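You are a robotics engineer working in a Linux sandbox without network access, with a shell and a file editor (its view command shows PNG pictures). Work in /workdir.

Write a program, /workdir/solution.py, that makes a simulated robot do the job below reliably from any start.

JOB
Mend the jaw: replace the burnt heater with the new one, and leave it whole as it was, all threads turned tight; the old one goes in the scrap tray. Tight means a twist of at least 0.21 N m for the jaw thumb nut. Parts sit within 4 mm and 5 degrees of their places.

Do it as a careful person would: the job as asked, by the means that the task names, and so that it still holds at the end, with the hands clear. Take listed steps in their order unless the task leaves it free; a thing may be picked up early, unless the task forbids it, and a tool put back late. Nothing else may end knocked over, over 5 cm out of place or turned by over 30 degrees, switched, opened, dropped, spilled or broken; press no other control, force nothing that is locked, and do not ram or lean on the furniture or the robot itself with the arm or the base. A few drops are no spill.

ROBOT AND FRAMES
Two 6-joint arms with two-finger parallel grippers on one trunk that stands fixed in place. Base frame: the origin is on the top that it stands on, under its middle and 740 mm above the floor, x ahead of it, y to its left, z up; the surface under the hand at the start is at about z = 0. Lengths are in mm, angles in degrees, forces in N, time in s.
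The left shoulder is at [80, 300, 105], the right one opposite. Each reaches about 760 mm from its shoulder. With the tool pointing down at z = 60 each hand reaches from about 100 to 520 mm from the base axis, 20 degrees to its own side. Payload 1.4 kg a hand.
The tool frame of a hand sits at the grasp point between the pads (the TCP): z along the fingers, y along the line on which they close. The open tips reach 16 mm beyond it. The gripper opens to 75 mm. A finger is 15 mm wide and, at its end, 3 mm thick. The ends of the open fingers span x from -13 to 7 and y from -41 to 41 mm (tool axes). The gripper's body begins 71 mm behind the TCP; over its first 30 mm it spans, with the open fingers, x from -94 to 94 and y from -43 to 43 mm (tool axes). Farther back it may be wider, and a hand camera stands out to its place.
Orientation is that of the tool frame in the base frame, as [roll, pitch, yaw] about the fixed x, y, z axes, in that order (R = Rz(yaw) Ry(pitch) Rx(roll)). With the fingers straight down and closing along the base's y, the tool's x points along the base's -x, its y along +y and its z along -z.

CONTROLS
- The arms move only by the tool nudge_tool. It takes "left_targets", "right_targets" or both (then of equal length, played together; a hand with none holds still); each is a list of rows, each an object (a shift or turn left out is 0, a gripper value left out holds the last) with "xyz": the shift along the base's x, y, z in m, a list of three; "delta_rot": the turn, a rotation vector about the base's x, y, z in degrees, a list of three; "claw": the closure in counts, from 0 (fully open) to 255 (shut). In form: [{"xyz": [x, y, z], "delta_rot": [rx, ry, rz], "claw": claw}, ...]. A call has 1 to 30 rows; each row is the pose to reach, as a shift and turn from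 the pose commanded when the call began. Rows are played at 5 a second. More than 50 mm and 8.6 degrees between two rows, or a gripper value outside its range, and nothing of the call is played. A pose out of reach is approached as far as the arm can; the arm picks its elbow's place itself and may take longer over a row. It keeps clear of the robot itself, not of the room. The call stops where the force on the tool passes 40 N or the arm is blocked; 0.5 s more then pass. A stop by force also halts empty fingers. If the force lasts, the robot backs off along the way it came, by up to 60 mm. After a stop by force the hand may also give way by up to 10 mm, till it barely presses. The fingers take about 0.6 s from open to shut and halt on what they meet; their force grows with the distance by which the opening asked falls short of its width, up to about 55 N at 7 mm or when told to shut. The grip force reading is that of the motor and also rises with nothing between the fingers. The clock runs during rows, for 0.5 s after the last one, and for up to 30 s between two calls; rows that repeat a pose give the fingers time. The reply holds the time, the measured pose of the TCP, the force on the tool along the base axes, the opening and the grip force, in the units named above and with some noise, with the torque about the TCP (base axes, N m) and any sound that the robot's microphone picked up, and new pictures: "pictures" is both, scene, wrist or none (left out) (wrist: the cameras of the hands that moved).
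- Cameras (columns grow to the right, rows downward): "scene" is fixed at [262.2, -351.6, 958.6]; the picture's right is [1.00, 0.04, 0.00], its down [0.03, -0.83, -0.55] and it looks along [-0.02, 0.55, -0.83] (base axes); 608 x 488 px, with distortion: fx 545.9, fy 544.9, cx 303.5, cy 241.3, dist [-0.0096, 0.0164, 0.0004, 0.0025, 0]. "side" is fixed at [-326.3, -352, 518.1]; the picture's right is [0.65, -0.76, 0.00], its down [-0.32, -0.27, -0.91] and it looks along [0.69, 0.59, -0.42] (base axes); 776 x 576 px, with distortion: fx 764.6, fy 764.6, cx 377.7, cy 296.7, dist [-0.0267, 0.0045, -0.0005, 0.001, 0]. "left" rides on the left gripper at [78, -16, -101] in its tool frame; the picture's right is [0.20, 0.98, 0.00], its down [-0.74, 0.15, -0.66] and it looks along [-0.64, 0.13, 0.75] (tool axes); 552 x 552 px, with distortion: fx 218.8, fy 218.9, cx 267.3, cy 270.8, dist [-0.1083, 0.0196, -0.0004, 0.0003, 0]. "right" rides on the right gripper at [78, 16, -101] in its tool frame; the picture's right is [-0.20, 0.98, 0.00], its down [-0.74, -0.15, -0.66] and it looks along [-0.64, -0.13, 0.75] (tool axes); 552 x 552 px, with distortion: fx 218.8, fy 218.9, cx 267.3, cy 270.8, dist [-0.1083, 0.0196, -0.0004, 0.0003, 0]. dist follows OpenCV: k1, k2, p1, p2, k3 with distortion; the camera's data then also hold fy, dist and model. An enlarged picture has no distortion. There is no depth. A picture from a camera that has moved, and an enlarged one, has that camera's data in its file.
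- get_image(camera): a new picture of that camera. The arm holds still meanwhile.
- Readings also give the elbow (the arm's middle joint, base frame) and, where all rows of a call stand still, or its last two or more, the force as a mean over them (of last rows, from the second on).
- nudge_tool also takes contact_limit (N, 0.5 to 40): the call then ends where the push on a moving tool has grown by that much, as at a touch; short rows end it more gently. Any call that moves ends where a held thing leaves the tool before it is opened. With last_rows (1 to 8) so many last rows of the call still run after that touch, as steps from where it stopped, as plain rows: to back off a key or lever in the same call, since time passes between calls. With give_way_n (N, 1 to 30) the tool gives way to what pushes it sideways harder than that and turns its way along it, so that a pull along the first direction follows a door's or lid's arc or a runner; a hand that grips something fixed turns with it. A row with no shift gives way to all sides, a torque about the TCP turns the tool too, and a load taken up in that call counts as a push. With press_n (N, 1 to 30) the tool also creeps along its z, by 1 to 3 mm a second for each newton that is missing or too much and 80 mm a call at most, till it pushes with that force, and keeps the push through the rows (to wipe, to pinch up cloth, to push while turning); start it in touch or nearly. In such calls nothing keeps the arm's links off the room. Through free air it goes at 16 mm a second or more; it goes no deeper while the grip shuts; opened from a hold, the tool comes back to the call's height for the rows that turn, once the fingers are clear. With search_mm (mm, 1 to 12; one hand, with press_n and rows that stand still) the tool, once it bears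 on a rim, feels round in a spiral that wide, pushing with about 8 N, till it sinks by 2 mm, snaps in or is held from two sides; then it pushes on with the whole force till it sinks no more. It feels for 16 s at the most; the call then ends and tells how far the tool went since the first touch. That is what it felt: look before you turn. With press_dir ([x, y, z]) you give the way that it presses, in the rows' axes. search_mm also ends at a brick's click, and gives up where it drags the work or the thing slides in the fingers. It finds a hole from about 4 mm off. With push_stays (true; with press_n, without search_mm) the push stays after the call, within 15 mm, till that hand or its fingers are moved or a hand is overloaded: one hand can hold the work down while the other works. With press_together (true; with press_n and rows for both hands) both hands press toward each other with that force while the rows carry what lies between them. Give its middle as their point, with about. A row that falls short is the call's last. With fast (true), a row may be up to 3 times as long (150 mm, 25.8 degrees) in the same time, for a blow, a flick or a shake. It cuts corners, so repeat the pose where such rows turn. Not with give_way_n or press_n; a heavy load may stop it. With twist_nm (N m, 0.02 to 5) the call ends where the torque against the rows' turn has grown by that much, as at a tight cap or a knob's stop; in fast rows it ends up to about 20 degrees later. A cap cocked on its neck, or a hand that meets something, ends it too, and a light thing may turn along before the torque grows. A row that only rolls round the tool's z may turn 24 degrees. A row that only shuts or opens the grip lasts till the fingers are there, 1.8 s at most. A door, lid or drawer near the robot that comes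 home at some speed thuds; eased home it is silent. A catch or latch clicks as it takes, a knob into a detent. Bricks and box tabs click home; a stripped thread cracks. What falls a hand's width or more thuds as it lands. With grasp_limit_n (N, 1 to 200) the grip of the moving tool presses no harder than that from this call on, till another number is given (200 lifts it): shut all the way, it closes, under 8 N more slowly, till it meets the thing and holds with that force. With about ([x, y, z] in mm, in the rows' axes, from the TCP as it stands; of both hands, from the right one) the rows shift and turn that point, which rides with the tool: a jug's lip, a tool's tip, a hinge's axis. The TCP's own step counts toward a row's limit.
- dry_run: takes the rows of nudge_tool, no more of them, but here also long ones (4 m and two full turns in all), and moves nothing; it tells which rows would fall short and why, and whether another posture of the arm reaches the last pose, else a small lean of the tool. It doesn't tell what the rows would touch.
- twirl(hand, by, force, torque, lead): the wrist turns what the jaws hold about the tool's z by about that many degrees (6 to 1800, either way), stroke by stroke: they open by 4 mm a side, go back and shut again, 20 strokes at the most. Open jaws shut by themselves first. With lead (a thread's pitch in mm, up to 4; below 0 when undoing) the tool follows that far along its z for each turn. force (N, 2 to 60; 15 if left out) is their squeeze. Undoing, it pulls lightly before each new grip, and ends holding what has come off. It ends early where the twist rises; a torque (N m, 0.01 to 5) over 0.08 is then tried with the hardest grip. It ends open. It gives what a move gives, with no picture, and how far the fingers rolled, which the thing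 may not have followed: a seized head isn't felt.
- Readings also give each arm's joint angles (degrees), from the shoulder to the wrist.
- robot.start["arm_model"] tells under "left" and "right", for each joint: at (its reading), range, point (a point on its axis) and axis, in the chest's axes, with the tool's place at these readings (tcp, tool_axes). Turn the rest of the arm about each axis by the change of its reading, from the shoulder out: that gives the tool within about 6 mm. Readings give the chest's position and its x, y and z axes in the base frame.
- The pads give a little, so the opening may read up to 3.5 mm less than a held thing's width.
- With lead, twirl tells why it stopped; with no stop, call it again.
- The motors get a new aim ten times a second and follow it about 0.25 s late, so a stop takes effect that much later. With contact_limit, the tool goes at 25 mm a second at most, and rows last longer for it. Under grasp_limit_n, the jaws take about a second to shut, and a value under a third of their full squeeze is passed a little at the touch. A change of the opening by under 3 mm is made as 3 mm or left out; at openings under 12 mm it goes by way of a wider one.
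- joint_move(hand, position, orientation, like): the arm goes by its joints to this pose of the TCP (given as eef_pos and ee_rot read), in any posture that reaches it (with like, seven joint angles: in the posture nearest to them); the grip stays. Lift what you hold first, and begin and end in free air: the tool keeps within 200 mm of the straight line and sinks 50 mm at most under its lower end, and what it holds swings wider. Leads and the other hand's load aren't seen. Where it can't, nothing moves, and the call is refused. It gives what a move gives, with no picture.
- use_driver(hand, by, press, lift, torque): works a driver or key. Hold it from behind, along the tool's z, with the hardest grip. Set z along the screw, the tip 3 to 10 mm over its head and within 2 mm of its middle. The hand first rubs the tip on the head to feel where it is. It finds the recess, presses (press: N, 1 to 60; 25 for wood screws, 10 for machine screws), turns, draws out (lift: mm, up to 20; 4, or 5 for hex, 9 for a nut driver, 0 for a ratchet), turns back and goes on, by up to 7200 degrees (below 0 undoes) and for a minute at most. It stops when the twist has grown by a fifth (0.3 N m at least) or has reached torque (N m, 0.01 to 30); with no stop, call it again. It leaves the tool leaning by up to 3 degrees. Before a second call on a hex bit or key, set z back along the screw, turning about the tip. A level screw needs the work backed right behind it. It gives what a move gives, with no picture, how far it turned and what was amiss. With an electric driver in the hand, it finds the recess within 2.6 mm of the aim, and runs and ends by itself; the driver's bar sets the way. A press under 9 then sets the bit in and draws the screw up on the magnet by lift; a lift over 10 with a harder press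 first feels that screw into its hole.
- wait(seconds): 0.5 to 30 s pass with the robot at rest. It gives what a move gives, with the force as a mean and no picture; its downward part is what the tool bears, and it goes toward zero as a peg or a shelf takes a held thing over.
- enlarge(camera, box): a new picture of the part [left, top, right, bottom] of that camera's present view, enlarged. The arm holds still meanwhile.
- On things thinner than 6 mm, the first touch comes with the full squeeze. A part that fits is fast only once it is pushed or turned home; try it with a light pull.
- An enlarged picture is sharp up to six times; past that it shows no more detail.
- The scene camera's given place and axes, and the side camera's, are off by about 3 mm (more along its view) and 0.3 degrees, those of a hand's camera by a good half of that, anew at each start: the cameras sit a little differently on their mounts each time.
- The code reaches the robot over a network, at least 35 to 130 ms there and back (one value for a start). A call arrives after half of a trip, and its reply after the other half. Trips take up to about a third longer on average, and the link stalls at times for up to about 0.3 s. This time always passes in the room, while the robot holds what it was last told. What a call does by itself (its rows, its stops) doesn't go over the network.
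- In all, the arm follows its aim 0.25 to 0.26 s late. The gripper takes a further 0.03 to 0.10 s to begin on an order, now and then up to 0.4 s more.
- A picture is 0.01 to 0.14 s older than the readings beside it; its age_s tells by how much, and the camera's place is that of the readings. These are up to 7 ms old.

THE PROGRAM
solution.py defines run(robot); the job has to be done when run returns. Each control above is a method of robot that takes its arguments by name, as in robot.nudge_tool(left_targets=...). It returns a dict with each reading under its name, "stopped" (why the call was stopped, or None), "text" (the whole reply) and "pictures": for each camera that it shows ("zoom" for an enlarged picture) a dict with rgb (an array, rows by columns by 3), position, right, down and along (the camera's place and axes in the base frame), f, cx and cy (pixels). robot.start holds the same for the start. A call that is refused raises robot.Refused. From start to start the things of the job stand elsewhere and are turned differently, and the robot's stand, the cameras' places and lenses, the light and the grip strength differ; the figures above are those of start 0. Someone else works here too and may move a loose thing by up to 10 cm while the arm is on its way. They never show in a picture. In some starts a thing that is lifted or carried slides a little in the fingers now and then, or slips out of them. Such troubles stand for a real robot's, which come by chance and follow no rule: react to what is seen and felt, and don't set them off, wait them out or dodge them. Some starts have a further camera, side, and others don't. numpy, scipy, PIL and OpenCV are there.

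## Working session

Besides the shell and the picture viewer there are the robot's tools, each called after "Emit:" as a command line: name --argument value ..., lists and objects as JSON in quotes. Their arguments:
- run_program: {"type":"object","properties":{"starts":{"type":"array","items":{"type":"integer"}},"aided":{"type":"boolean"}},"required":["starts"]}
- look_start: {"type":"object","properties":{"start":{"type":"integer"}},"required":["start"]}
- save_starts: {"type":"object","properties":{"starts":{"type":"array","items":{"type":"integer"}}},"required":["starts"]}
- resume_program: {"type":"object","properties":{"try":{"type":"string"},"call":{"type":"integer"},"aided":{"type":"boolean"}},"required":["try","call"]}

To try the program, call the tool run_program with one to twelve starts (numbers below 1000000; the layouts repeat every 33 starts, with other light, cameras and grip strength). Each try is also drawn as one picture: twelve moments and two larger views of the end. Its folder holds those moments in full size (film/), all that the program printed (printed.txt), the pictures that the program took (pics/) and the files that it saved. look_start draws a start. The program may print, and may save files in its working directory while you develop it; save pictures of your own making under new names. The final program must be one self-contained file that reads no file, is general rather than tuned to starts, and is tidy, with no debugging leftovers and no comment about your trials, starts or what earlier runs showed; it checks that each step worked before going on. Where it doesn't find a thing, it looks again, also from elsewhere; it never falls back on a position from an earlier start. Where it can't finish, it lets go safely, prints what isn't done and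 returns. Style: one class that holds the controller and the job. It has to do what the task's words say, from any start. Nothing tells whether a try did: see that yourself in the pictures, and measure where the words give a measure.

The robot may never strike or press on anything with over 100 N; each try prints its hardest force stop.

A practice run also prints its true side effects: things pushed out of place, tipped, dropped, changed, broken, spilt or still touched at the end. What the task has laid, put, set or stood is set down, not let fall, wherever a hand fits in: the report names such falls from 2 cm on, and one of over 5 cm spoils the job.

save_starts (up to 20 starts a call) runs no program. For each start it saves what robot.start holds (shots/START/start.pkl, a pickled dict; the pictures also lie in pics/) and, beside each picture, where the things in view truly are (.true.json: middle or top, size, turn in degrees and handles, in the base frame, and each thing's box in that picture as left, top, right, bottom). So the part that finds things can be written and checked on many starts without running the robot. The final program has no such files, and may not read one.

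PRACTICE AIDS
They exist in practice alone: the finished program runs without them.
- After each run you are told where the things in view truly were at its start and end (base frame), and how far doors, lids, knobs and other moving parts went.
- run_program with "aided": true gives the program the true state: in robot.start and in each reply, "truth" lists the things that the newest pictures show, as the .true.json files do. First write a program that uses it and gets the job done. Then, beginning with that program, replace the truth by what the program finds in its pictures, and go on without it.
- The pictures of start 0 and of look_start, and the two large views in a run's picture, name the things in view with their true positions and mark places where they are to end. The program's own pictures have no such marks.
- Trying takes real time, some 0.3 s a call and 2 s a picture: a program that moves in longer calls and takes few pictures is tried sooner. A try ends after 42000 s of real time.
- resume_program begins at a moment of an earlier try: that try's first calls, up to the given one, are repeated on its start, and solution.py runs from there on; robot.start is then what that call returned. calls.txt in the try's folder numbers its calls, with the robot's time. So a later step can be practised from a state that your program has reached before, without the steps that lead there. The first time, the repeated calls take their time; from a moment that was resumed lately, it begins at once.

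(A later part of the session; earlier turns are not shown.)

```bash
cd /workdir && cat src/1_geom.py src/3_things.py; cat dev/ed.py; cat dev/e22.py
```

```text
"""Replaces the burnt heater of a crimp jaw, with the arm that stands nearest to it.

Things are found by their colours and then measured by fitting their edges to enlarged pictures. The jaw is
bolted down and serves as the landmark from which the error of the arm's readings is learnt.
Poses are 4 x 4 matrices in the base frame; lengths are in mm and angles in degrees.
"""
import contextlib
import itertools
import math
from collections import namedtuple
from functools import reduce
from operator import itemgetter
from types import SimpleNamespace

import cv2
import numpy as np
from scipy.ndimage import maximum_filter1d
from scipy.optimize import lsq_linear
from scipy.spatial import ConvexHull
from scipy.spatial.transform import Rotation

# ------------------------------------------------------------------------------------------------ poses

UP = np.array([0.0, 0.0, 1.0])


def pose(xyz=(0, 0, 0), turn=(0, 0, 0)):
    """The pose with this origin, turned by this rotation vector."""
    out = np.eye(4)
    out[:3, :3] = cv2.Rodrigues(np.radians(np.asarray(turn, float)))[0]
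    out[:3, 3] = xyz
    return out


def framed(origin, axes):
    """The pose with this origin and these x, y and z axes."""
    return pose(origin, Rotation.from_matrix(np.transpose(axes)).as_rotvec(degrees=True))


def inv(T):
    out = np.eye(4)
    out[:3, :3] = T[:3, :3].T
    out[:3, 3] = -T[:3, :3].T @ T[:3, 3]
    return out


def apply(T, points):
    return np.asarray(points, float) @ T[:3, :3].T + T[:3, 3]


def raised(T, by):
    return pose(by * UP) @ T


def backed(T, by):
    """A hand's pose drawn back upward, as steeply as it can without its pads moving sideways."""
    way = UP - T[2, 1] * T[:3, 1]
    return pose(by * way / norm(way)) @ T


def gap(A, B):
    """The shift and the rotation vector, as six numbers, that lead from pose A to pose B."""
    return np.r_[B[:3, 3] - A[:3, 3], Rotation.from_matrix(B[:3, :3] @ A[:3, :3].T).as_rotvec(degrees=True)]


def stepped(T, step):
    """The pose that this shift and rotation vector lead to."""
    out = pose(turn=step[3:]) @ T
    out[:3, 3] = T[:3, 3] + step[:3]
    return out


def norm(v):
    return float(np.linalg.norm(v))


def wrap(angle):
    return (angle + 180) % 360 - 180


def bearing(v):
    return math.degrees(math.atan2(v[1], v[0]))


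def slant(a, b=UP):
    """The angle between two unit vectors."""
    return math.degrees(math.acos(np.clip(np.dot(a, b), -1, 1)))


def levelled(T, z=0):
    return pose((*T[:2, 3], z), (bearing(T[:, 1]) - 90) * UP)


def cheapest(options, further):
    """Of these pairs of a cost and an option, the best one once a further cost is added; else inf and None."""
    best = math.inf, None
    for cost, option in sorted(options, key=itemgetter(0)):
        if cost < best[0]:
            best = min(best, (cost + further(option), option), key=itemgetter(0))
    return best


# ------------------------------------------------------------------------------------------------ the things

PAD = np.array([0.0, 0.0, 9.0])  # the place between the finger tips that takes hold of a thing, in the tool's axes
STUDS = {'first nut': (45, 20), 'second nut': (-45, -20)}
GROOVE_Z, BAR_Z, NUT_Z, STUD_TOP = 49.3, 50, 64, 73
PITCH = 1.25


def finger(side):
    levels = ((13.7, -4.7, 0, 2.5), (-1.7, -18.6, 0, 5.3), (-14.8, -30.2, 0.9, 7.8), (-52.3, -64.2, 3.2, 23.9),
              (-72, -70, 4, 25))
    sections = [np.array([(x, side * y, z) for x, y in rectangle((back, 6.6), (inner, outer))])
                for z, back, inner, outer in levels]
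    return union(*map(taper, sections, sections[1:], (1, 1, 1, 0)))


FINGERS = {side: finger(side) for side in (-1, 1)}
WRIST = union(box((-94, 14), (-55, 55), (-100, -68), weight=0), box((-110, 5), (-45, 45), (-220, -100), weight=0))
CAMERA = box((60, 105), (-35, 35), (-135, -88), weight=0)


def hand_shape(opening):
    """The fingers and the wrist, in the tool's axes."""
    return union(WRIST, *(placed(shape, pose((0, side * opening / 2, 0))) for side, shape in FINGERS.items()))


def hand_pose(point, yaw, lean=0):
    """The hand with its pads at this point, facing that way, its fingers pointing down or leaning ahead."""
    return pose(point, yaw * UP) @ pose(turn=(0, 180 - lean, 0)) @ pose(-PAD)


def centred(T):
    """A part's pose in the tool's axes, once the flat pads have drawn it to their middle and squared it up."""
    y, z = np.array([0, math.copysign(1, T[1, 1]), 0]), T[:3, 2] * (1, 0, 1)
    return framed(T[:3, 3] * (1, 0, 1), [np.cross(y, z) / norm(z), y, z / norm(z)])


def lattice(xs, ys, z):
    return np.stack(np.meshgrid(xs, ys, float(z), indexing='ij'), axis=-1).reshape(-1, 3)


def spots(colour, xs, ys, z):
    return colour, lattice(xs, ys, z)


def ring(colour, outline, z):
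    return colour, np.c_[outline, np.full(len(outline), z)]


def ground(outline):
    return [ring('table', outline, 0)]


# A kind of thing has its shape, patches of colour that tell it from others, a border round it where the table
# shows, and the ways in which it may lie on the table. One that may lean on others has feet, and tilts to be tried.
# Where less than the share faint of its outline is seen, it is not there.
Kind = namedtuple('Kind', 'shape patches border ways feet tilts faint',
                  defaults=[(pose(), pose(turn=180 * UP)), np.zeros((1, 3)), [(0, 0, 0)], 0.44])

JAW = Kind(
    union(box((-99.9, 99.9), (-44.9, 44.9), (0, 6.9), rims=(0.3, 1)),
          *(mark(circle((x, y), 7.5), 9.25) for x in (-89, 89) for y in (-34, 34)),
          mark(rectangle((-30.2, 30.2), (-45, -35.5)), 8),
          box((-74.9, 74.9), (-30, 30), (16, 38.2), rims=(1, 0)),
          box((-74.9, 74.9), (-34.1, -30), (17, 38.7), weight=0.4),
          *(edges_of(box(xs, (-30, 30), (38.2, 49.3), rims=(0.2, 1))) for xs in ((-74.9, -15.1), (15.1, 74.9))),
          *(box(xs, ys, (38.2, 49.3), weight=0) for xs in ((-74.9, -15.1), (15.1, 74.9))
            for ys in ((-30, -6.7), (6.7, 30))), box((-74.9, -57.5), (-30, 30), (38.2, 49.3), weight=0),
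          *(box(xs, (-7, 7), (38.2, 42.7), weight=0) for xs in ((-58, -15.1), (15.1, 74.9))),
          *(rod(stud, 3.85, 2, (49.3, STUD_TOP), rims=(0.3, 0.5)) for stud in STUDS.values())),
    [spots('blue', (-90, 90), (-18, 0, 18), 7), spots('blue', (-65, -45, 45, 65), (-40, 40), 7)],
    ground(rounded((114, 59), 45)))

BAR = Kind(
    union(box((-70, 70), (-29, 29), (0, 14)), box((-17.5, 17.5), (-6.2, 6.2), (14, 29), weight=0.3),
          *(mark(circle(stud, 4.6), 14, weight=0.5) for stud in STUDS.values())),
    [spots('pale', (-60, -30, 0, 30, 60), (-20, 0, 20), 14)], ground(rounded((84, 44), 25)), [pose()],
    lattice(np.linspace(-68, 68, 18), np.linspace(-27, 27, 8), 0),
    lattice(sorted(range(-36, 37, 12), key=abs), sorted(range(-48, 49, 12), key=abs), 0), 0.5)

NUT_SHAPE = union(rod((0, 0), 13.7, 2, (19, 29.5)), rod((0, 0), 7.75, 2, (0, 19)),
                  mark(circle((0, 0), 4.25), 29.5), mark(circle((0, 0), 4.25), 0, facing=-UP))
ON_SIDE, ON_RIM = 72.6, 92  # the tilts of a nut that lies with its neck on the table, and off it
NUT = Kind(NUT_SHAPE, [ring('brass', circle((0, 0), 8, 10), 25)], ground(circle((0, 0), 30, 12)),
           [pose(), grounded(NUT_SHAPE, (0, 180, 0)),
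            *(pose(turn=yaw * UP) @ grounded(NUT_SHAPE, (0, tilt, 0))
              for tilt in (ON_SIDE, ON_RIM) for yaw in range(0, 360, 24))], faint=0.38)

HEATER = union(rod((0, 0), 6.05, 0, (-56.3, 76.6)), rod((0, 0), 9.4, 0, (76.6, 96.7)), rod((0, 0), 2.2, 0, (96.7, 106)))
LYING = (ground(rounded((100, 20), 15) + (25, 0)), [pose(turn=yaw * UP) @ pose((-20, 0, 7)) for yaw in (0, 180)],
         lattice(range(-76, 77, 4), (0,), 0), lattice((0,), sorted(range(-36, 37, 6), key=abs), 0), 0.33)
OLD_HEATER = Kind(HEATER, [spots('dark', range(-50, 95, 10), (0,), 0)], *LYING)
NEW_HEATER = Kind(HEATER, [spots('pale', range(-50, 75, 20), (0,), 3), spots('pale', (83, 92), (-4, 4), 5)], *LYING)

REST = Kind(
    union(box((-73.7, 73.7), (-27.3, 27.3), (0, 5), rims=(0.3, 1)),
          mark(circle((63.5, -18), 7.06), 7.3), mark(circle((-63.5, 18), 7.06), 7.3),
          mark(rectangle((-34.4, 35), (-25, -13.65)), 5.9),
          *(box(xs, ys, (5, 27.2), weight=0.3) for xs in ((-48.7, -39.1), (49.75, 59))
            for ys in ((-11.3, -4.65), (9.65, 16.3))),
          *(box(xs, (-5, 10), (5, 18.5), weight=0) for xs in ((-48.7, -39.1), (49.75, 59)))),
    [spots('blue', range(-45, 70, 18), (21,), 5), spots('blue', (-67, -55, -43, 45), (-20,), 5),
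     spots('pale', (-28, -10, 10, 28), (-19,), 6)], ground(rounded((90, 42), 35)))
ON_REST = pose((-8, 1.5, 25))

TRAY = Kind(
    union(edges_of(prism(rounded((105, 55), 12), 2, (0, 35), creases=False)),
          box((-100, 100), (-50, 50), (0.5, 4), weight=0),
          *(box((-98, 98), ys, (0.5, 34.5), weight=0) for ys in ((-54, -50), (50, 54))),
          *(box(xs, (-48, 48), (0.5, 34.5), weight=0) for xs in ((-104, -100), (100, 104)))),
    [spots('red', range(-99, 100, 33), (-49, 0, 49), z) for z in (4, 32)], [], faint=0.52)

# the room that is kept clear of behind the leaflet's foot
LEAFLET = Kind(prism(np.array([(0, 0), (300, 0), (300, 265), (95, 265)], float), 0, (-400, 400), weight=0), [], [])

# the feet of the robot's own trunk and arms, and with them its slanting mast
ROBOT = Kind(union(rod((0, 0), 52, 2, (0, 90), weight=0),
                   *(rod((60, y), 55, 2, (0, 140), weight=0) for y in (-300, 300))), [], [])
ROBOT_BODY = union(ROBOT.shape, placed(rod((0, 0), 35, 2, (0, 500), weight=0), pose(75 * UP, (0, -19, 0))))

KINDS = {'jaw': JAW, 'bar': BAR, 'first nut': NUT, 'second nut': NUT, 'burnt heater': OLD_HEATER,
         'new heater': NEW_HEATER, 'rest': REST, 'tray': TRAY, 'leaflet': LEAFLET, 'robot': ROBOT}

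CLOSED_JAW = Kind(
    union(JAW.shape, placed(BAR.shape, pose(BAR_Z * UP)), placed(HEATER, pose(GROOVE_Z * UP)),
          *(placed(NUT.shape, pose((*stud, NUT_Z))) for stud in STUDS.values())),
    JAW.patches + [spots('pale', (-60, -20, 20, 60), (-12, 12), NUT_Z)]
    + [ring('brass', circle(stud, 8, 5), NUT_Z + 29) for stud in STUDS.values()], JAW.border)
FULL_REST = REST._replace(shape=union(REST.shape, placed(HEATER, ON_REST)))


def sub(path, old, new, count=1):
    p='/workdir/src/'+path; s=open(p).read()
    assert s.count(old)>=1, ('missing', old[:70])
    assert count!=1 or s.count(old)==1, ('ambiguous', old[:70])
    open(p,'w').write(s.replace(old,new))
def cut(path, start, end, new):
    p='/workdir/src/'+path; s=open(p).read(); a=s.index(start); b=s.index(end,a+1) if end else len(s)
    open(p,'w').write(s[:a]+new+s[b:])
from ed import *
sub('6_job.py','''        """Takes the hand to where it sees the jaw from in front."""
        self.travel(self.leant(self.lookouts([(0, -60, 0)])[0]))
''','''        """Takes the hand to where it sees the jaw squarely from in front, with no finger in the way."""
        jaw = self.places['jaw']
        self.travel(self.leant(hand_pose(apply(jaw, (0, -40, 150)), bearing(jaw[:, 1]))))
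''')
sub('6_job.py','''3 if name in STUDS else 8)''','''4.5 if name in STUDS else 8)''')
```

```bash
cd /workdir && cat src/4_vision.py; cat dev/harness.py dev/s_drop.py
```

```text
# ------------------------------------------------------------------------------------------------ pictures

# support is the share of the visible outline that lies on edges in the picture, length how much of it shows,
# and firm the inverse covariance of the shift and turn in the shape's own axes.
Fit = namedtuple('Fit', 'pose support length firm')
CELL = 4  # the mesh, in mm, on which places are tried
LEVELS = range(0, 144, CELL)


def picture_of(data, camera):
    """A picture with its lens and the pose of its camera."""
    rgb = np.ascontiguousarray(data['rgb'][:, :, :3])
    return SimpleNamespace(rgb=rgb, tones=tones_of(rgb), pose=camera, size=np.array(rgb.shape[1::-1]),
                           focal=np.array([data['f'], data.get('fy', data['f'])], float),
                           centre=np.array([data['cx'], data['cy']], float), dist=data.get('dist', (0,) * 5))


def camera_of(data):
    return framed(data['position'], [data[axis] for axis in ('right', 'down', 'along')])


def tones_of(rgb):
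    return np.log(cv2.GaussianBlur(rgb.astype(np.float32), (0, 0), 0.7) + 50)


def shrunk(picture, factor):
    size = np.round(picture.size / factor).astype(int)
    rgb, scale = cv2.resize(picture.rgb, tuple(size), interpolation=cv2.INTER_AREA), size / picture.size
    return SimpleNamespace(rgb=rgb, tones=tones_of(rgb), pose=picture.pose, size=size, focal=picture.focal * scale,
                           centre=(picture.centre + 0.5) * scale - 0.5, dist=picture.dist)


def project(picture, points):
    """The pixels of points in the base frame; what is behind the camera lands far outside."""
    points = apply(inv(picture.pose), points)
    flat = points[..., :2] / np.maximum(points[..., 2:], 1e-3)
    x, y = flat[..., 0], flat[..., 1]
    k1, k2, p1, p2, k3 = picture.dist
    r2 = np.minimum(x * x + y * y, 6)
    skew = np.stack([2 * p1 * x * y + p2 * (r2 + 2 * x * x), p1 * (r2 + 2 * y * y) + 2 * p2 * x * y], axis=-1)
    bent = flat * (1 + r2 * (k1 + r2 * (k2 + r2 * k3)))[..., None] + np.clip(skew, -0.1, 0.1)
    return np.clip(bent * picture.focal + picture.centre, -1e4, 1e4)


def inside(picture, pixels, margin=3):
    return ((pixels > margin) & (pixels < picture.size - 1 - margin)).all(axis=-1)


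def sample(image, pixels, border=cv2.BORDER_REPLICATE):
    return cv2.remap(image, pixels.astype(np.float32), None, cv2.INTER_LINEAR, borderMode=border)


def colours_of(picture):
    """For each named colour a map: 1 where it shows, 0 where it is too dark to tell, else negative."""
    hue, saturation, value = cv2.split(cv2.cvtColor(cv2.GaussianBlur(picture.rgb, (0, 0), 0.6), cv2.COLOR_RGB2HSV))
    dark = value < 45
    shown = {'table': (hue > 55) & (hue < 96) & (saturation > 55) & (value > 30),
             'blue': (hue > 96) & (hue < 128) & (saturation > 90) & (value > 30),
             'red': ((hue < 7) | (hue > 170)) & (saturation > 140) & ~dark,
             'brass': (hue > 7) & (hue < 56) & (saturation > np.where(hue < 33, 145, 190)) & (value > 22),
             'pale': (saturation < 85) & (value > 95),
             'dark': (value < 70) & ((hue < 45) | (hue > 110) | (value < 25))}
    return {name: np.where(mask, 1, np.where(dark, 0, -0.5)).astype(np.float32) for name, mask in shown.items()}


def resting(relief, rim, feet, turns):
    """For a thing turned in one of these ways over each inner cell of a relief: the lowest way, and its height."""
    side = len(relief) - 2 * rim
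    heights = np.array([reduce(np.maximum, (relief[i:i + side, j:j + side] - drop for i, j, drop in cells))
                        for cells in (np.round(apply(turn, feet) / (CELL, CELL, 1)).astype(np.int16) + np.int16(
                            [rim, rim, 0]) for turn in turns)])
    return heights.argmin(axis=0), heights.min(axis=0)


def colours_above(picture, table, names):
    """For each named colour, how it shows at each of the LEVELS over a mesh of points on the table."""
    colours = colours_of(picture)
    layers = [project(picture, table + z * UP).astype(np.float32) for z in LEVELS]
    return {name: np.dstack([sample(cv2.blur(colours[name], (3, 3)), pixels, cv2.BORDER_CONSTANT) for pixels in layers])
            for name in names}


def scan(picture, kind, things, middle, reach, highest):
    """Where round middle a thing's colours match best, as it would rest on the table or on the things, with scores."""
    patches = [(colour, apply(kind.ways[0], points)) for colour, points in kind.patches + kind.border]
    rim = int(max(np.abs(points[:, :2]).max() for _, points in patches) * 1.5 / CELL) + 1
    line = np.arange(-(reach // CELL) - rim, reach // CELL + rim + 1) * CELL
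    table, side = lattice(line + middle[0], line + middle[1], 0), len(line)
    relief = np.maximum(300 - free_run(things, table + 300 * UP, table), 0).reshape(side, side).astype(np.int16)
    table = table.reshape(side, side, 3)
    shown = colours_above(picture, table, {colour for colour, _ in patches})
    if 'table' in shown:  # next to other things, any colour but the thing's own will do for its border
        crowded = cv2.dilate(np.uint8((relief > 0) & (relief < 70)), np.ones((15, 15))) > 0
        shown['table'][crowded] = np.maximum(shown['table'][crowded], -shown[patches[0][0]][crowded])
    cells = np.mgrid[rim:side - rim, rim:side - rim]
    best, poses = np.full(cells[0].shape, -9.0), np.zeros((*cells[0].shape, 4, 4))
    for yaw in range(0, 360, 6):
        turns = np.array([pose(turn=yaw * UP) @ pose(turn=tilt) for tilt in kind.tilts])
        tilt, height = resting(relief, rim, kind.feet, turns)
        start = (cells[0] * side + cells[1]) * len(LEVELS) + np.minimum(height + CELL // 2, highest) // CELL
        score = np.linalg.norm(kind.tilts, axis=1)[tilt] / -300 - 2 * (height > highest)
        for colour, points in patches:
            offsets = np.round(np.einsum('tij,pj->pti', turns[:, :3, :3], points) / CELL).astype(int)
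            for offset in offsets @ (side * len(LEVELS), len(LEVELS), 1):
                score += shown[colour].take(start + offset[tilt]) / (len(points) * len(patches))
        better = score > best
        best[better], poses[better] = score[better], turns[tilt[better]]
        poses[better, 2, 3] = height[better]
    far = np.hypot(*(cells - side // 2)) * CELL / reach if highest else 0
    for _ in range(6 if highest else 4):
        i, j = np.unravel_index((best - far ** 2 / 2).argmax(), best.shape)
        yield best[i, j], pose(table[i + rim, j + rim]) @ poses[i, j]
        cv2.circle(best, (int(j), int(i)), max(rim // 4, 5), -9, -1)


def likeness(picture, patches, T, others):
    """The share of the patches in view that have their colour, or are too dark to tell."""
    colours, seen = colours_of(picture), []
    for colour, points in patches:
        points = apply(T, points)
        pixels = project(picture, points)
        pixels = pixels[inside(picture, pixels) & ~hidden_by(others, points, picture.pose[:3, 3])].astype(int)
        seen += list(colours[colour][pixels[:, 1], pixels[:, 0]])
    return float(np.mean(np.array(seen) >= 0)) if seen else 1.0


def outline(picture, shape, T, others):
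    """The edge points that show: where they are on the shape, their pixels, directions across, and weights."""
    eye, rows = apply(inv(T), picture.pose[:3, 3]), shape.edges
    front1, front2 = (((eye - rows[:, :3]) * rows[:, k:k + 3]).sum(1) > 0 for k in (6, 9))
    rows = rows[((front1 != front2) | (front1 & (rows[:, 12] > 0))) & (rows[:, 13] > 0)]
    rows = rows[inside(picture, project(picture, apply(T, rows[:, :3])))]
    rows = rows[~hidden_by(others, apply(T, rows[:, :3]), picture.pose[:3, 3])]
    rows = rows[~hidden_by(shape, rows[:, :3], eye)]
    pixels = project(picture, apply(T, rows[:, :3]))
    along = project(picture, apply(T, rows[:, :3] + rows[:, 3:6] * rows[:, 14:])) - pixels
    length = np.linalg.norm(along, axis=1) + 1e-9
    return rows[:, :3], pixels, along[:, ::-1] * (1, -1) / length[:, None], rows[:, 13] * np.minimum(length, 6) / 4


def colour_steps(picture, pixels, across, reach):
    """Offsets and strengths of the steps in colour on short lines across an outline."""
    offsets = np.arange(-reach - 2, reach + 3)
    lines = pixels[:, None] + offsets[None, :, None] * across[:, None]
    profile = sum(sample(picture.tones, lines + k * across[:, None, ::-1] * (1, -1)) for k in (-1.5, 0, 1.5)) / 3
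    slope = np.linalg.norm(profile[:, 2:] - profile[:, :-2], axis=2)
    before, here, after = slope[:, :-2], slope[:, 1:-1], slope[:, 2:]
    peak = (here >= before) & (here > after)
    exact = offsets[2:-2] + np.where(peak, 0.5 * (before - after) / np.minimum(before - 2 * here + after, -1e-9), 0)
    return exact, np.where(peak, here ** 2 / (here ** 2 + 0.15 ** 2), 0)


def ridges_of(picture):
    """For each of eight directions, a blurred map of the edges that face that way."""
    smooth = cv2.GaussianBlur(picture.tones, (0, 0), 0.8)
    dx, dy = (cv2.Sobel(smooth, cv2.CV_32F, *order, scale=0.25) for order in ((1, 0), (0, 1)))
    xx, yy, xy = (dx * dx).sum(2), (dy * dy).sum(2), (dx * dy).sum(2)
    strength = (xx + yy) / (cv2.GaussianBlur(xx + yy, (0, 0), 2.5) * 2 + 0.12 ** 2)
    angle = np.arctan2(2 * xy, xx - yy)
    ridges = np.array([cv2.GaussianBlur(strength * np.exp(4 * (np.cos(angle - k * math.pi / 4) - 1)), (0, 0), 1.6)
                       for k in range(8)])
    return ridges - 0.6 * ridges.mean(axis=0)


def refine(picture, shape, T, guess, spread, others, widths=(4, 3, 2, 1.4, 1, 1)):
    """Draws a shape from pose T onto the nearest edges; spread is how far from guess it may be, in its own axes."""
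    middle, spread = pose(middle_of(shape)), np.asarray(spread, float)
    for width in widths:
        points, pixels, across, weight = outline(picture, shape, T, others)
        if len(points) < 8:
            return Fit(T, 0.0, 0.0, np.diag(spread ** -2))
        offset, strength = colour_steps(picture, pixels, across, int(3 * width + 1))
        nudged = (T @ middle @ pose(*np.split(step, 2)) @ inv(middle) for step in np.eye(6) / 100)
        slopes = np.stack([((project(picture, apply(U, points)) - pixels) * across).sum(1) * 100 for U in nudged], 1)
        away, step, rows = gap(np.eye(4), inv(guess @ middle) @ T @ middle), np.zeros(6), np.arange(len(points))
        for _ in range(6):
            match = strength * np.exp(-0.5 * ((offset - (slopes @ step)[:, None]) / width) ** 2)
            best = match.argmax(axis=1)
            trust = weight * match[rows, best] / (4 * width ** 2)
            firm = slopes.T @ (slopes * trust[:, None]) + np.diag(spread ** -2)
            step = np.linalg.solve(firm, slopes.T @ (trust * offset[rows, best]) - away / spread ** 2)
        T = T @ middle @ pose(*np.split(step, 2)) @ inv(middle)
    return Fit(T, float(weight @ match[rows, best] / weight.sum()), weight.sum(), firm)


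def merit(fit):
    return fit.support * fit.length ** 0.4


def fit_shape(picture, shape, guess, slack, spread, others=NOTHING):
    """Slides a shape's outline over the picture by up to slack mm; of about equal fits it takes the nearest."""
    eye, middle = picture.pose[:3, 3], apply(guess, middle_of(shape))
    view = (middle - eye) / norm(middle - eye)
    per_mm = picture.focal[0] / max((middle - eye) @ picture.pose[:3, 2], 30)
    coarse = shrunk(picture, np.clip(slack * per_mm / 16, 1, 3))
    per_mm *= coarse.size[0] / picture.size[0]
    reach = int(slack * per_mm) + 2
    points, _, across, weight = (part[::len(part) // 350 + 1] for part in outline(coarse, shape, guess, others))
    ridges = np.pad(ridges_of(coarse), ((0, 0), (2 * reach,) * 2, (2 * reach,) * 2))
    ways = np.round(np.arctan2(across[:, 1], across[:, 0]) * 8 / math.pi).astype(int) % 8
    places = []
    for turn, depth in itertools.product((0, -3, 3) if slack > 9 else (0,), (0, -0.5, 0.5) if len(points) else ()):
        trial = pose(middle + view * depth * slack, view * turn) @ pose(-middle) @ guess
        corners = np.clip(project(coarse, apply(trial, points)).round().astype(int) + reach,
                          0, coarse.size + 2 * reach - 1)
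        score = sum(w * ridges[k, v:v + 2 * reach + 1, u:u + 2 * reach + 1]
                    for (u, v), k, w in zip(corners, ways, weight))
        tops = sorted(np.argwhere(score == cv2.dilate(score, np.ones((7, 7)))), key=lambda top: -score[tuple(top)])
        places += [(score[v, u], pose(picture.pose[:3, :2] @ (u - reach, v - reach) / per_mm) @ trial)
                   for v, u in tops[:2]]
    starts = [guess] + [trial for _, trial in sorted(places, key=lambda place: -place[0])[:3]]
    fits = [refine(coarse, shape, T, guess, spread, others, (3, 2, 1.4, 1)) for T in starts]
    fits = [refine(picture, shape, fit.pose, guess, spread, others, (2.5, 1.6, 1, 1))
            for fit in fits if merit(fit) >= 0.8 * max(map(merit, fits))]
    return max(fits, key=lambda fit: merit(fit) * (1 - 0.12 * norm(apply(fit.pose, middle_of(shape)) - middle) / slack))


def fit_lying(picture, shape, place, ways, slack, spread, others):
    """The best fit of a shape that lies at a place in one of these ways; spread is in the axes of the place."""
    fits = ((fit_shape(picture, placed(shape, way), place, slack, spread, others), way) for way in ways)
    return max((fit._replace(pose=fit.pose @ way) for fit, way in fits), key=merit)


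def on_table(picture, shape, T):
    """Slides a small thing that is about on the table along the line of sight, as its size tells its depth poorly."""
    ray, height = picture.pose[:3, 3] - apply(T, middle_of(shape)), lowest(shape, T)
    return pose(-height * ray * ray[2] / (ray[2] ** 2 + 0.1 * ray @ ray)) @ T if height < 4 else T


def in_sight(picture, shape, T, others):
    """The share of a shape that is in the picture and not hidden by others."""
    points = apply(T, shape.edges[::4, :3])
    return np.mean(inside(picture, project(picture, points)) & ~hidden_by(others, points, picture.pose[:3, 3]))


def convincing(picture, kind, fit, others, share):
    """Whether a fitted thing has its edges and colours in the picture, and this share of it is in sight."""
    return (fit.support > kind.faint and in_sight(picture, kind.shape, fit.pose, others) > share
            and likeness(picture, kind.patches, fit.pose, others) > 0.55)


def zoom_box(picture, shape, T, slack):
    """The part of a picture that holds the shape and some room round it, or None if it is out of view."""
    points = apply(T, shape.edges[::4, :3])
    pixels = project(picture, points)
    keep = inside(picture, pixels)
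    if keep.mean() < 0.25:
        return None
    per_mm = picture.focal[0] / np.linalg.norm(points[keep] - picture.pose[:3, 3], axis=1)[:, None]
    low, high = (pixels[keep] - slack * per_mm - 4).min(axis=0), (pixels[keep] + slack * per_mm + 4).max(axis=0)
    half = np.minimum(max((high - low).max() / 2, 60 * per_mm.mean(), 45), picture.size / 2)
    middle = np.clip((low + high) / 2, half, picture.size - half)
    return [int(side) for side in (*(middle - half), *(middle + half))]




# ================================================================ development harness (not in the final program)
import base64, pickle, time, traceback, zlib
np.set_printoptions(precision=2, suppress=True, linewidth=250)
FITS = []
_fit_shape = fit_shape
def fit_shape(picture, shape, guess, slack, spread, others=NOTHING):
    fit = _fit_shape(picture, shape, guess, slack, spread, others)
    if DEV.pic[0] is not picture:
        DEV.pic = picture, cv2.imencode('.jpg', picture.rgb, [1, 93])[1], {k: v for k, v in vars(picture).items() if k not in ('rgb', 'tones')}
    if DEV.oth[0] is not others:
        DEV.oth = others, [(a.astype(np.float32), b, c) for a, b, c in others.solids]
    if DEV.tag == 'find' and FITS and FITS[-1]['jpg'] is DEV.pic[1]:
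        if merit(fit) > merit(Fit(*FITS[-1]['fit'])): FITS.pop()
        else: return fit
    FITS.append(dict(jpg=DEV.pic[1], p=DEV.pic[2], shape=(shape.edges.astype(np.float32), shape.solids), guess=guess, slack=slack, spread=spread, others=DEV.oth[1], fit=tuple(fit), tag=DEV.tag))
    DEV.last = f'[fit {len(FITS)-1} sup {fit.support:.2f} len {fit.length:.0f} d {gap(guess, fit.pose)}]'
    return fit
_convincing = convincing
def convincing(picture, kind, fit, others, share):
    points = apply(fit.pose, kind.shape.edges[::4, :3])
    shows = inside(picture, project(picture, points)) & ~hidden_by(others, points, picture.pose[:3, 3])
    v = _convincing(picture, kind, fit, others, share)
    DEV.last += f' like {likeness(picture, kind.patches, fit.pose, others):.2f} shows {shows.mean():.2f}'
    if share > 0.3: log('     cand', v, f'fit {len(FITS)-1} sup {fit.support:.2f} len {fit.length:.0f} like {likeness(picture, kind.patches, fit.pose, others):.2f} shows {shows.mean():.2f}', DEV.job.tell(fit.pose, kind))
    return v
_scan = scan
def scan(picture, kind, *a, **k):
    t = time.time()
    for score, place in _scan(picture, kind, *a, **k):
        log(f'    scan {score:.2f}', DEV.job.tell(place @ kind.ways[0], kind), f'fit# {len(FITS)} {time.time()-t:.1f}s'); yield score, place
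DEV = SimpleNamespace(pic=(None,), oth=(None,), tag='', last='', calls=CALLS0, lines=[], pics=0, countdown=None, drop=lambda job: False, truth=None, rng=np.random.default_rng(0))
def log(*a):
    DEV.lines.append(' '.join(str(x) for x in a))
class Proxy:
    def __init__(s, robot): s._r = robot; s.start = robot.start; s.Refused = robot.Refused
    def __getattr__(s, name):
        def call(**k):
            if name == 'nudge_tool' and DEV.countdown is not None:
                key = DEV.job.hand + '_targets'; rows = k[key]
                if DEV.countdown < len(rows):
                    rows = rows[:DEV.countdown + 2]; rows[DEV.countdown]['claw'] = round(255 * (1 - (DEV.job.opening() + 12) / 75)); DEV.countdown = None
                    s._r.nudge_tool(**{key: rows}); s._r.wait(seconds=1); DEV.calls += 2
                    k = {key: [{'claw': 255}]}
                else: DEV.countdown -= len(rows)
            r = getattr(s._r, name)(**k); DEV.calls += 1; DEV.pics += name in ('enlarge', 'get_image')
            if name == 'get_image':
                log('   picture', k['camera'], DEV.calls)
                if r.get('truth') and 'jaw' in DEV.job.places:
                    things = r['truth']['things'] if isinstance(r['truth'], dict) else r['truth']
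                    try: log('    TRUTH', *[f"{t['name'][-9:]} {apply(inv(DEV.job.places['jaw']), t['centre']).round()} y{wrap(t['yaw'] - bearing(DEV.job.places['jaw'][:, 0])):.0f} t{t['tilt']};" for t in things if 'centre' in t and t['name'] != 'leaflet'])
                    except Exception: log('    TRUTH', str(things)[:600])
            return r
        return call
class Dev(JawMender):
    def J(s, T):
        U = inv(s.places['jaw']) @ T if 'jaw' in s.places else T
        return U
    def tell(s, T, kind):
        U = s.J(T); return f"J{apply(U, middle_of(kind.shape)).round()} yaw {bearing(U[:,0]):.0f} slant {slant(U[:3,2]):.0f}"
    def follow(s, waypoints, mm=30, **o):
        if s.held and mm == 8 and norm(gap(s.tool(), waypoints[-1])[[0, 1, 5]]) > 50 and DEV.drop(s):
            w = [s.tool(), *waypoints]; n = sum(len(between(s.arm, *ends, mm, 7.5)) for ends in zip(w, w[1:]))
            DEV.countdown = int(DEV.rng.integers(0, n - 1)); log('INJECT', s.held, DEV.countdown, 'of', n)
        if mm in (8, 30) and len(waypoints) > 2: log('    way z', np.array([T[2, 3] for T in waypoints]).round().astype(int))
        return super().follow(waypoints, mm, **o)
    def where(s):
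        U = s.J(s.tool()); r = s.readings; h = s.hand
        return f"#{DEV.calls} t{r['clock']} J{U[:3,3]} z{U[:2,2]*57.3} yaw {bearing(U[:,1])-90:.1f} F{r[h+'_force']} Tz {r[h+'_torque'][2]} w{s.opening()} g{r[h+'_grasp_force']}"
    def send(s, steps, claw=None, **o):
        try: return super().send(steps, claw, **o)
        finally:
            note = [l for l in s.readings['text'].split('\n') if not l.startswith(('left_', 'right_', 'chest', 'clock')) and 'joints allow' not in l]
            log('   ', len(steps), 'rows', steps[-1], '' if claw is None else f'claw {claw}', o or '', '->', s.where(), *[n[:200] for n in note])
    def sightings(s, *a):
        DEV.tag = 'find'
        for x in super().sightings(*a):
            log(f'     rank {x[0]:.2f}'); yield x
    def take_fix(s, *a, **k):
        before = s.tool(); DEV.tag = 'fix'; DEV.last = ''; ok = super().take_fix(*a, **k)
        log('  fix', ok, DEV.last, 'change', gap(before, s.tool())); return ok
    def measure(s, name, *a, **k):
        DEV.tag = name; DEV.last = ''; ok = super().measure(name, *a, **k)
        log('  measure', name, ok, DEV.last, 'J', gap(np.eye(4), s.J(s.place_of(name))), f'in hand {s.in_hand[:3,3]}' if s.held == name else ''); return ok
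def traced(name):
    def method(s, *a, **k):
        t0 = time.time(); log(' >', name, *[x for x in a if isinstance(x, (str, int, float))]); DEV.last = ''; DEV.tag = name
        out = getattr(JawMender, name)(s, *a, **k)
        if name == 'calibrate_eye': log(' <', name, DEV.last, gap(np.eye(4), s.eye))
        if name == 'find' and out: log(' < found', s.tell(s.places[a[0]], a[1]))
        if name == 'find_leaflet': print('leaflet foot', s.J(s.places['leaflet'])[1, 3])
        if name == 'best_of': log(' < goal', s.tell(out, KINDS[s.held]))
        if name == 'choose_grasp': log(' < grasp', gap(np.eye(4), out), 'lean', slant(-out[:3, 2]), f'{time.time()-t0:.1f}s')
        if name == 'lower': log(' < short', round(out, 2))
        return out
    method.__name__ = name; setattr(Dev, name, method)
for _n in TRACED: hasattr(JawMender, _n) and traced(_n)
_print = print
def print(*a):
    log("PRINT", *a); _print(*a)
def run(robot):
    job = Dev(Proxy(robot)) if STATE is None else Dev.__new__(Dev)
    if STATE is not None:
        vars(job).update(pickle.loads(zlib.decompress(base64.b64decode(STATE)))); job.robot = Proxy(robot); job.mishaps = InterruptedError, robot.Refused; job.readings = job.robot.wait(seconds=0.5); job.reading = reading_of(job.readings, job.hand)
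    DEV.job = job
    def checkpoint(k):
        state = {a: b for a, b in vars(job).items() if a not in ('robot', 'readings', 'mishaps') and not callable(b)}
        state['lenses'] = {c: SimpleNamespace(**{a: b for a, b in vars(l).items() if a not in ('rgb', 'tones')}) for c, l in job.lenses.items()}
        pickle.dump((DEV.calls, state), open(f'ckpt_{k}.pkl', 'wb')); open('trace.txt', 'w').write('\n'.join(DEV.lines))
    t0 = time.time()
    try:
        script(job, checkpoint)
    except BaseException:
        log(traceback.format_exc()); print(traceback.format_exc()[-400:])
    finally:
        open('trace.txt', 'w').write('\n'.join(DEV.lines)); pickle.dump(FITS, open('fits.pkl', 'wb'))
        print('calls', DEV.calls, 'pics', DEV.pics, 'clock', job.readings['clock'], 'real', round(time.time() - t0))
def script(job, checkpoint):
    DEV.rng = np.random.default_rng(zlib.crc32(str(job.robot.start['left_force']).encode()) + 1)
    k = [0]; fresh = [True]
    def drop(job):
        now, fresh[0] = fresh[0], False
        return now
    DEV.drop = drop
    def wrap(name):
        inner = getattr(job, name)
        def call(*a):
            n = k[0]; k[0] += 1
            if FIRST <= n <= LAST:
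                log('==', n, name, *[getattr(x, '__name__', x) for x in a]); fresh[0] = True
                try: inner(*a)
                except RuntimeError as e:
                    print('FAILED step', n, e); DEV.countdown = None
                    if n in (0, 3): raise
                    job.open(42); job.rise(30)
                checkpoint(n + 1)
        setattr(job, name, call)
    for name in ('survey', 'persist', 'withdraw'): wrap(name)
    job.mend()
    print('all done')
```

```bash
cd /workdir && ls runs/040_start70 | head -30; cat dev/brief.sh; awk '/^== 4/,/^== 5/' runs/040_start70/trace.txt | cut -c1-260 | tail -45
```

```text
calls.txt
ckpt_1.pkl
ckpt_10.pkl
ckpt_2.pkl
ckpt_3.pkl
ckpt_4.pkl
ckpt_5.pkl
ckpt_6.pkl
ckpt_7.pkl
ckpt_8.pkl
ckpt_9.pkl
film
film.png
fits.pkl
pics
printed.txt
solution.py
trace.txt
#!/bin/bash
# brief.sh RUN STEP [maxlines] [full]
f=$(ls -d /workdir/runs/$1*|head -1)/trace.txt
awk -v s="$2" '/^== /{on=($2==s)} on' $f | { if [ -z "$4" ]; then awk '/INJECT/{go=1} go' | grep -v "rows \[\|^ > travel\|^ > hold_over\|^ > lower\|  fix True\|^ > choose\|^ > best"; else cat; fi; } | cut -c1-${W:-210} | head -${3:-60}
  fix False  change [0. 0. 0. 0. 0. 0.]
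   picture right 436
    TRUTH ew heater [248.  -7.  26.] y90 t90; clamp bar [ 180. -132.   15.] y-90 t0; thumb nut [-81. -64.  12.] y135 t72; thumb nut [ 81. -68.  12.] y143 t72; nt heater [-234.   -5.   29.] y74 t77; crap tray [-268.   -3.   18.] y2 t0;
    scan 0.88 J[-229.    7.   10.] yaw 9 slant 0 fit# 125 1.2s
     cand True fit 125 sup 0.49 len 222 like 0.93 shows 0.88 J[-231.    6.   11.] yaw 7 slant 2
     rank 0.42
     cand True fit 125 sup 0.46 len 213 like 0.93 shows 0.63 J[-230.    8.    7.] yaw 7 slant 0
     rank 0.33
    scan 0.85 J[-343.  182.    7.] yaw 117 slant 0 fit# 126 4.7s
    scan 0.77 J[-406.   68.   32.] yaw -81 slant 18 fit# 127 6.6s
     cand False fit 127 sup 0.52 len 129 like 0.10 shows 0.55 J[-406.   69.    7.] yaw 93 slant 0
    scan 0.84 J[-309.  193.    7.] yaw -93 slant 0 fit# 128 9.0s
    scan 0.64 J[-182.   -6.   31.] yaw -99 slant 12 fit# 129 10.6s
    scan 0.74 J[-434.   54.    7.] yaw 57 slant 0 fit# 130 12.8s
   picture scene 449
    TRUTH ew heater [248.  -7.  26.] y90 t90; clamp bar [ 180. -132.   15.] y-90 t0; thumb nut [-81. -64.  12.] y135 t72; thumb nut [ 81. -68.  12.] y143 t72; nt heater [-234.   -5.   29.] y74 t77; crap tray [-268.   -3.   18.] y2 t0;
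    scan 0.90 J[-297.  -80.    7.] yaw -9 slant 0 fit# 131 1.4s
     cand False fit 131 sup 0.63 len 53 like 1.00 shows 0.15 J[-278.  -61.    7.] yaw 2 slant 0
    scan 0.93 J[-193.   95.    7.] yaw 147 slant 0 fit# 132 2.9s
    scan 0.84 J[-217.   43.   41.] yaw 129 slant 0 fit# 133 4.4s
    scan 0.81 J[-233.  -14.   28.] yaw -3 slant 12 fit# 134 6.1s
     cand True fit 134 sup 0.48 len 252 like 0.73 shows 0.97 J[-233.  -11.   27.] yaw 1 slant 14
     rank 0.37
    scan 0.78 J[-254.  -70.    7.] yaw 3 slant 0 fit# 135 8.7s
     cand False fit 135 sup 0.49 len 62 like 1.00 shows 0.13 J[-252.  -58.    7.] yaw 4 slant 0
    scan 0.83 J[-245.  178.    7.] yaw 99 slant 0 fit# 136 10.2s
   picture side 456
    TRUTH ew heater [248.  -7.  26.] y90 t90; clamp bar [ 180. -132.   15.] y-90 t0; thumb nut [-81. -64.  12.] y135 t72; thumb nut [ 81. -68.  12.] y143 t72; nt heater [-234.   -5.   29.] y74 t77; crap tray [-268.   -3.   18.] y2 t0;
    scan 0.88 J[-231.   61.    7.] yaw 171 slant 0 fit# 137 1.1s
    scan 0.87 J[-166.    7.    7.] yaw -87 slant 0 fit# 138 2.6s
    scan 0.83 J[-258.   64.    7.] yaw 9 slant 0 fit# 139 4.4s
    scan 0.74 J[-228.  -21.   10.] yaw 171 slant 0 fit# 140 6.3s
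    scan 0.73 J[-319.  -57.   10.] yaw -177 slant 0 fit# 141 8.2s
    scan 0.71 J[-258.  -66.   41.] yaw -33 slant 0 fit# 142 10.8s
 > travel
    way z [159 159 159 159 159 159 159 159 159]
    16 rows [ 9.22  4.9   2.77 -8.63 -6.48 69.69]   -> #463 t583.9 J[-269.01  -21.41  158.83] z[-3.87  6.36] yaw -161.6 F[0.3, -0.7, -0.5] Tz -0.02 w27.9 g0.1
  fix False  change [0. 0. 0. 0. 0. 0.]
   picture right 465
    TRUTH ew heater [248.  -7.  26.] y90 t90; clamp bar [ 180. -132.   15.] y-90 t0; thumb nut [-81. -64.  12.] y135 t72; thumb nut [ 81. -68.  12.] y143 t72; nt heater [-234.   -5.   29.] y74 t77; crap tray [-268.   -3.   18.] y2 t0;
    scan 0.88 J[-243.   -8.   10.] yaw 3 slant 0 fit# 143 0.9s
     cand True fit 143 sup 0.52 len 210 like 0.93 shows 0.96 J[-277.   -8.   11.] yaw -178 slant 1
     rank 0.47
 < found J[-277.   -8.   11.] yaw -178 slant 1
== 5 persist lay_in new heater
```

```bash
cd /workdir && grep -n "steps farther" -B6 runs/040_start72/trace.txt | cut -c1-300 | head -50
```

```text
1578-    scan 0.31 J[-85. -22.  22.] yaw 147 slant 0 fit# 447 36.8s
1579-    scan 0.25 J[-105.  -59.   16.] yaw -177 slant 0 fit# 448 49.8s
1580- > travel
1581-    way z [160 160 160 160 160 160 160 160 160 160 160 160 160 160 160 160 160 160 160 160 160 160 160 160 159]
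1582-    30 rows [ 83.55  82.9   10.91  -3.9  -21.97 149.28]   -> #1311 t2449.8 J[-126.85 -150.22  156.37] z[-19.12 -17.92] yaw -201.9 F[-1.1, -0.6, -0.8] Tz 0.02 w41.6 g0.2 left hand out of reach, approached as far as the arm can: row 29 (row 29: joint 4 at its end (1 is at the shoulder); short by 
1583-    20 rows [ 62.46  46.24  -3.42 -13.73 -22.49  98.48]   -> #1311 t2449.8 J[-126.85 -150.22  156.37] z[-19.12 -17.92] yaw -201.9 F[-1.1, -0.6, -0.8] Tz 0.02 w41.6 g0.2 left hand out of reach, approached as far as the arm can: row 29 (row 29: joint 4 at its end (1 is at the shoulder); short by 
1584:PRINT row 1 steps farther than a row can; nothing moved
--
2004-    scan 0.45 J[ 146. -153.   16.] yaw 159 slant 0 fit# 674 36.5s
2005-    scan 0.32 J[-85. -22.  22.] yaw 147 slant 0 fit# 675 44.5s
2006- > travel
2007-    way z [159 159 159 159 159 159 159 159 159 159 159 159 159 159 159 159 159 159 159 159 159 159 159 159 159]
2008-    30 rows [ 84.21  81.44  11.14  -3.7  -21.56 149.35]   -> #1702 t3608.2 J[-126.   -151.52  155.45] z[-19.   -17.79] yaw -202.3 F[-1.1, -1.1, 0.0] Tz -0.03 w41.6 g0.1 left hand out of reach, approached as far as the arm can: row 29 (row 29: joint 4 at its end (1 is at the shoulder); short by 
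2009-    20 rows [ 63.75  45.78  -2.51 -13.47 -22.27  98.89]   -> #1702 t3608.2 J[-126.   -151.52  155.45] z[-19.   -17.79] yaw -202.3 F[-1.1, -1.1, 0.0] Tz -0.03 w41.6 g0.1 left hand out of reach, approached as far as the arm can: row 29 (row 29: joint 4 at its end (1 is at the shoulder); short by 
2010:PRINT row 1 steps farther than a row can; nothing moved
--
2175-    scan 0.45 J[ 146. -153.   16.] yaw 159 slant 0 fit# 768 36.9s
2176-    scan 0.32 J[-85. -22.  22.] yaw 147 slant 0 fit# 769 44.9s
2177- > travel
2178-    way z [159 159 159 159 159 159 159 159 159 159 159 159 159 159 159 159 159 159 159 159 159 159 159 159 159]
2179-    30 rows [ 84.93  81.2   10.87  -3.77 -21.11 149.48]   -> #1860 t4077.8 J[-126.53 -149.21  155.65] z[-18.65 -17.54] yaw -202.2 F[-1.0, -0.3, -0.3] Tz -0.02 w41.6 g0.1 left hand out of reach, approached as far as the arm can: row 29 (row 29: joint 4 at its end (1 is at the shoulder); short by
2180-    20 rows [ 61.76  47.08  -2.72 -13.36 -21.76  98.72]   -> #1860 t4077.8 J[-126.53 -149.21  155.65] z[-18.65 -17.54] yaw -202.2 F[-1.0, -0.3, -0.3] Tz -0.02 w41.6 g0.1 left hand out of reach, approached as far as the arm can: row 29 (row 29: joint 4 at its end (1 is at the shoulder); short by
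2181:PRINT row 1 steps farther than a row can; nothing moved
--
2319-    scan 0.45 J[ 146. -153.   16.] yaw 159 slant 0 fit# 843 38.6s
2320-    scan 0.32 J[-85. -22.  22.] yaw 147 slant 0 fit# 844 46.7s
2321- > travel
2322-    way z [159 159 159 159 159 159 159 159 159 159 159 159 159 159 159 159 159 159 159 159 159 159 159 159 159]
2323-    30 rows [ 84.73  80.67  11.69  -3.4  -21.19 149.9 ]   -> #1989 t4465.5 J[-121.62 -147.49  157.94] z[-19.62 -17.26] yaw -208.2 F[-1.8, 0.2, -0.4] Tz 0.0 w41.6 g0.0 left hand out of reach, approached as far as the arm can: row 28 (row 28: joint 4 at its end (1 is at the shoulder); short by 4.
2324-    20 rows [ 63.38  50.96  -5.3  -13.25 -23.06 104.24]   -> #1989 t4465.5 J[-121.62 -147.49  157.94] z[-19.62 -17.26] yaw -208.2 F[-1.8, 0.2, -0.4] Tz 0.0 w41.6 g0.0 left hand out of reach, approached as far as the arm can: row 28 (row 28: joint 4 at its end (1 is at the shoulder); short by 4.
2325:PRINT row 1 steps farther than a row can; nothing moved
--
2455-     cand False fit 918 sup 0.52 len 31 like 1.00 shows 0.11 J[ 189. -160.   12.] yaw -180 slant 73
2456-    scan 0.45 J[169. -96.  16.] yaw -123 slant 0 fit# 919 40.3s
2457- > travel
2458-    way z [159 159 159 159 159 159 159 159 159 159 159 159 159 159 159 159 159 159 159 159 159 159 159 159 159]
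2459-    30 rows [ 85.03  80.85  13.47  -3.83 -21.54 149.55]   -> #2114 t4832.6 J[-123.25 -150.85  158.43] z[-20.15 -17.32] yaw -207.4 F[-0.8, 0.3, -0.3] Tz -0.01 w41.6 g0.1 left hand out of reach, approached as far as the arm can: row 28 (row 28: joint 4 at its end (1 is at the shoulder); short by 
2460-    20 rows [ 64.61  47.76  -5.54 -14.04 -23.   103.63]   -> #2114 t4832.6 J[-123.25 -150.85  158.43] z[-20.15 -17.32] yaw -207.4 F[-0.8, 0.3, -0.3] Tz -0.01 w41.6 g0.1 left hand out of reach, approached as far as the arm can: row 28 (row 28: joint 4 at its end (1 is at the shoulder); short by 
2461:PRINT row 1 steps farther than a row can; nothing moved
--
2594-    scan 0.44 J[ 138. -150.   16.] yaw -159 slant 0 fit# 993 34.9s
2595-    scan 0.46 J[177. -94.  16.] yaw -159 slant 0 fit# 994 42.3s
2596- > travel
2597-    way z [159 159 159 159 159 159 159 159 159 159 159 159 159 159 159 159 159 159 159 159 159 159 159 159 159]
2598-    30 rows [ 85.24  81.41  11.14  -3.87 -21.42 149.59]   -> #2241 t5214.9 J[-127.31 -148.93  156.18] z[-18.94 -17.63] yaw -202.3 F[-0.8, -0.1, -1.0] Tz -0.02 w41.6 g0.0 left hand out of reach, approached as far as the arm can: row 29 (row 29: joint 4 at its end (1 is at the shoulder); short by
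2599-    20 rows [ 60.72  47.01  -3.29 -13.66 -22.03  98.79]   -> #2241 t5214.9 J[-127.31 -148.93  156.18] z[-18.94 -17.63] yaw -202.3 F[-0.8, -0.1, -1.0] Tz -0.02 w41.6 g0.0 left hand out of reach, approached as far as the arm can: row 29 (row 29: joint 4 at its end (1 is at the shoulder); short by
2600:PRINT row 1 steps farther than a row can; nothing moved
--
2699-     cand False fit 1049 sup 0.56 len 28 like 1.00 shows 0.08 J[ 194. -158.   12.] yaw -161 slant 72
2700-    scan 0.32 J[-85. -22.  22.] yaw 147 slant 0 fit# 1050 45.2s
```

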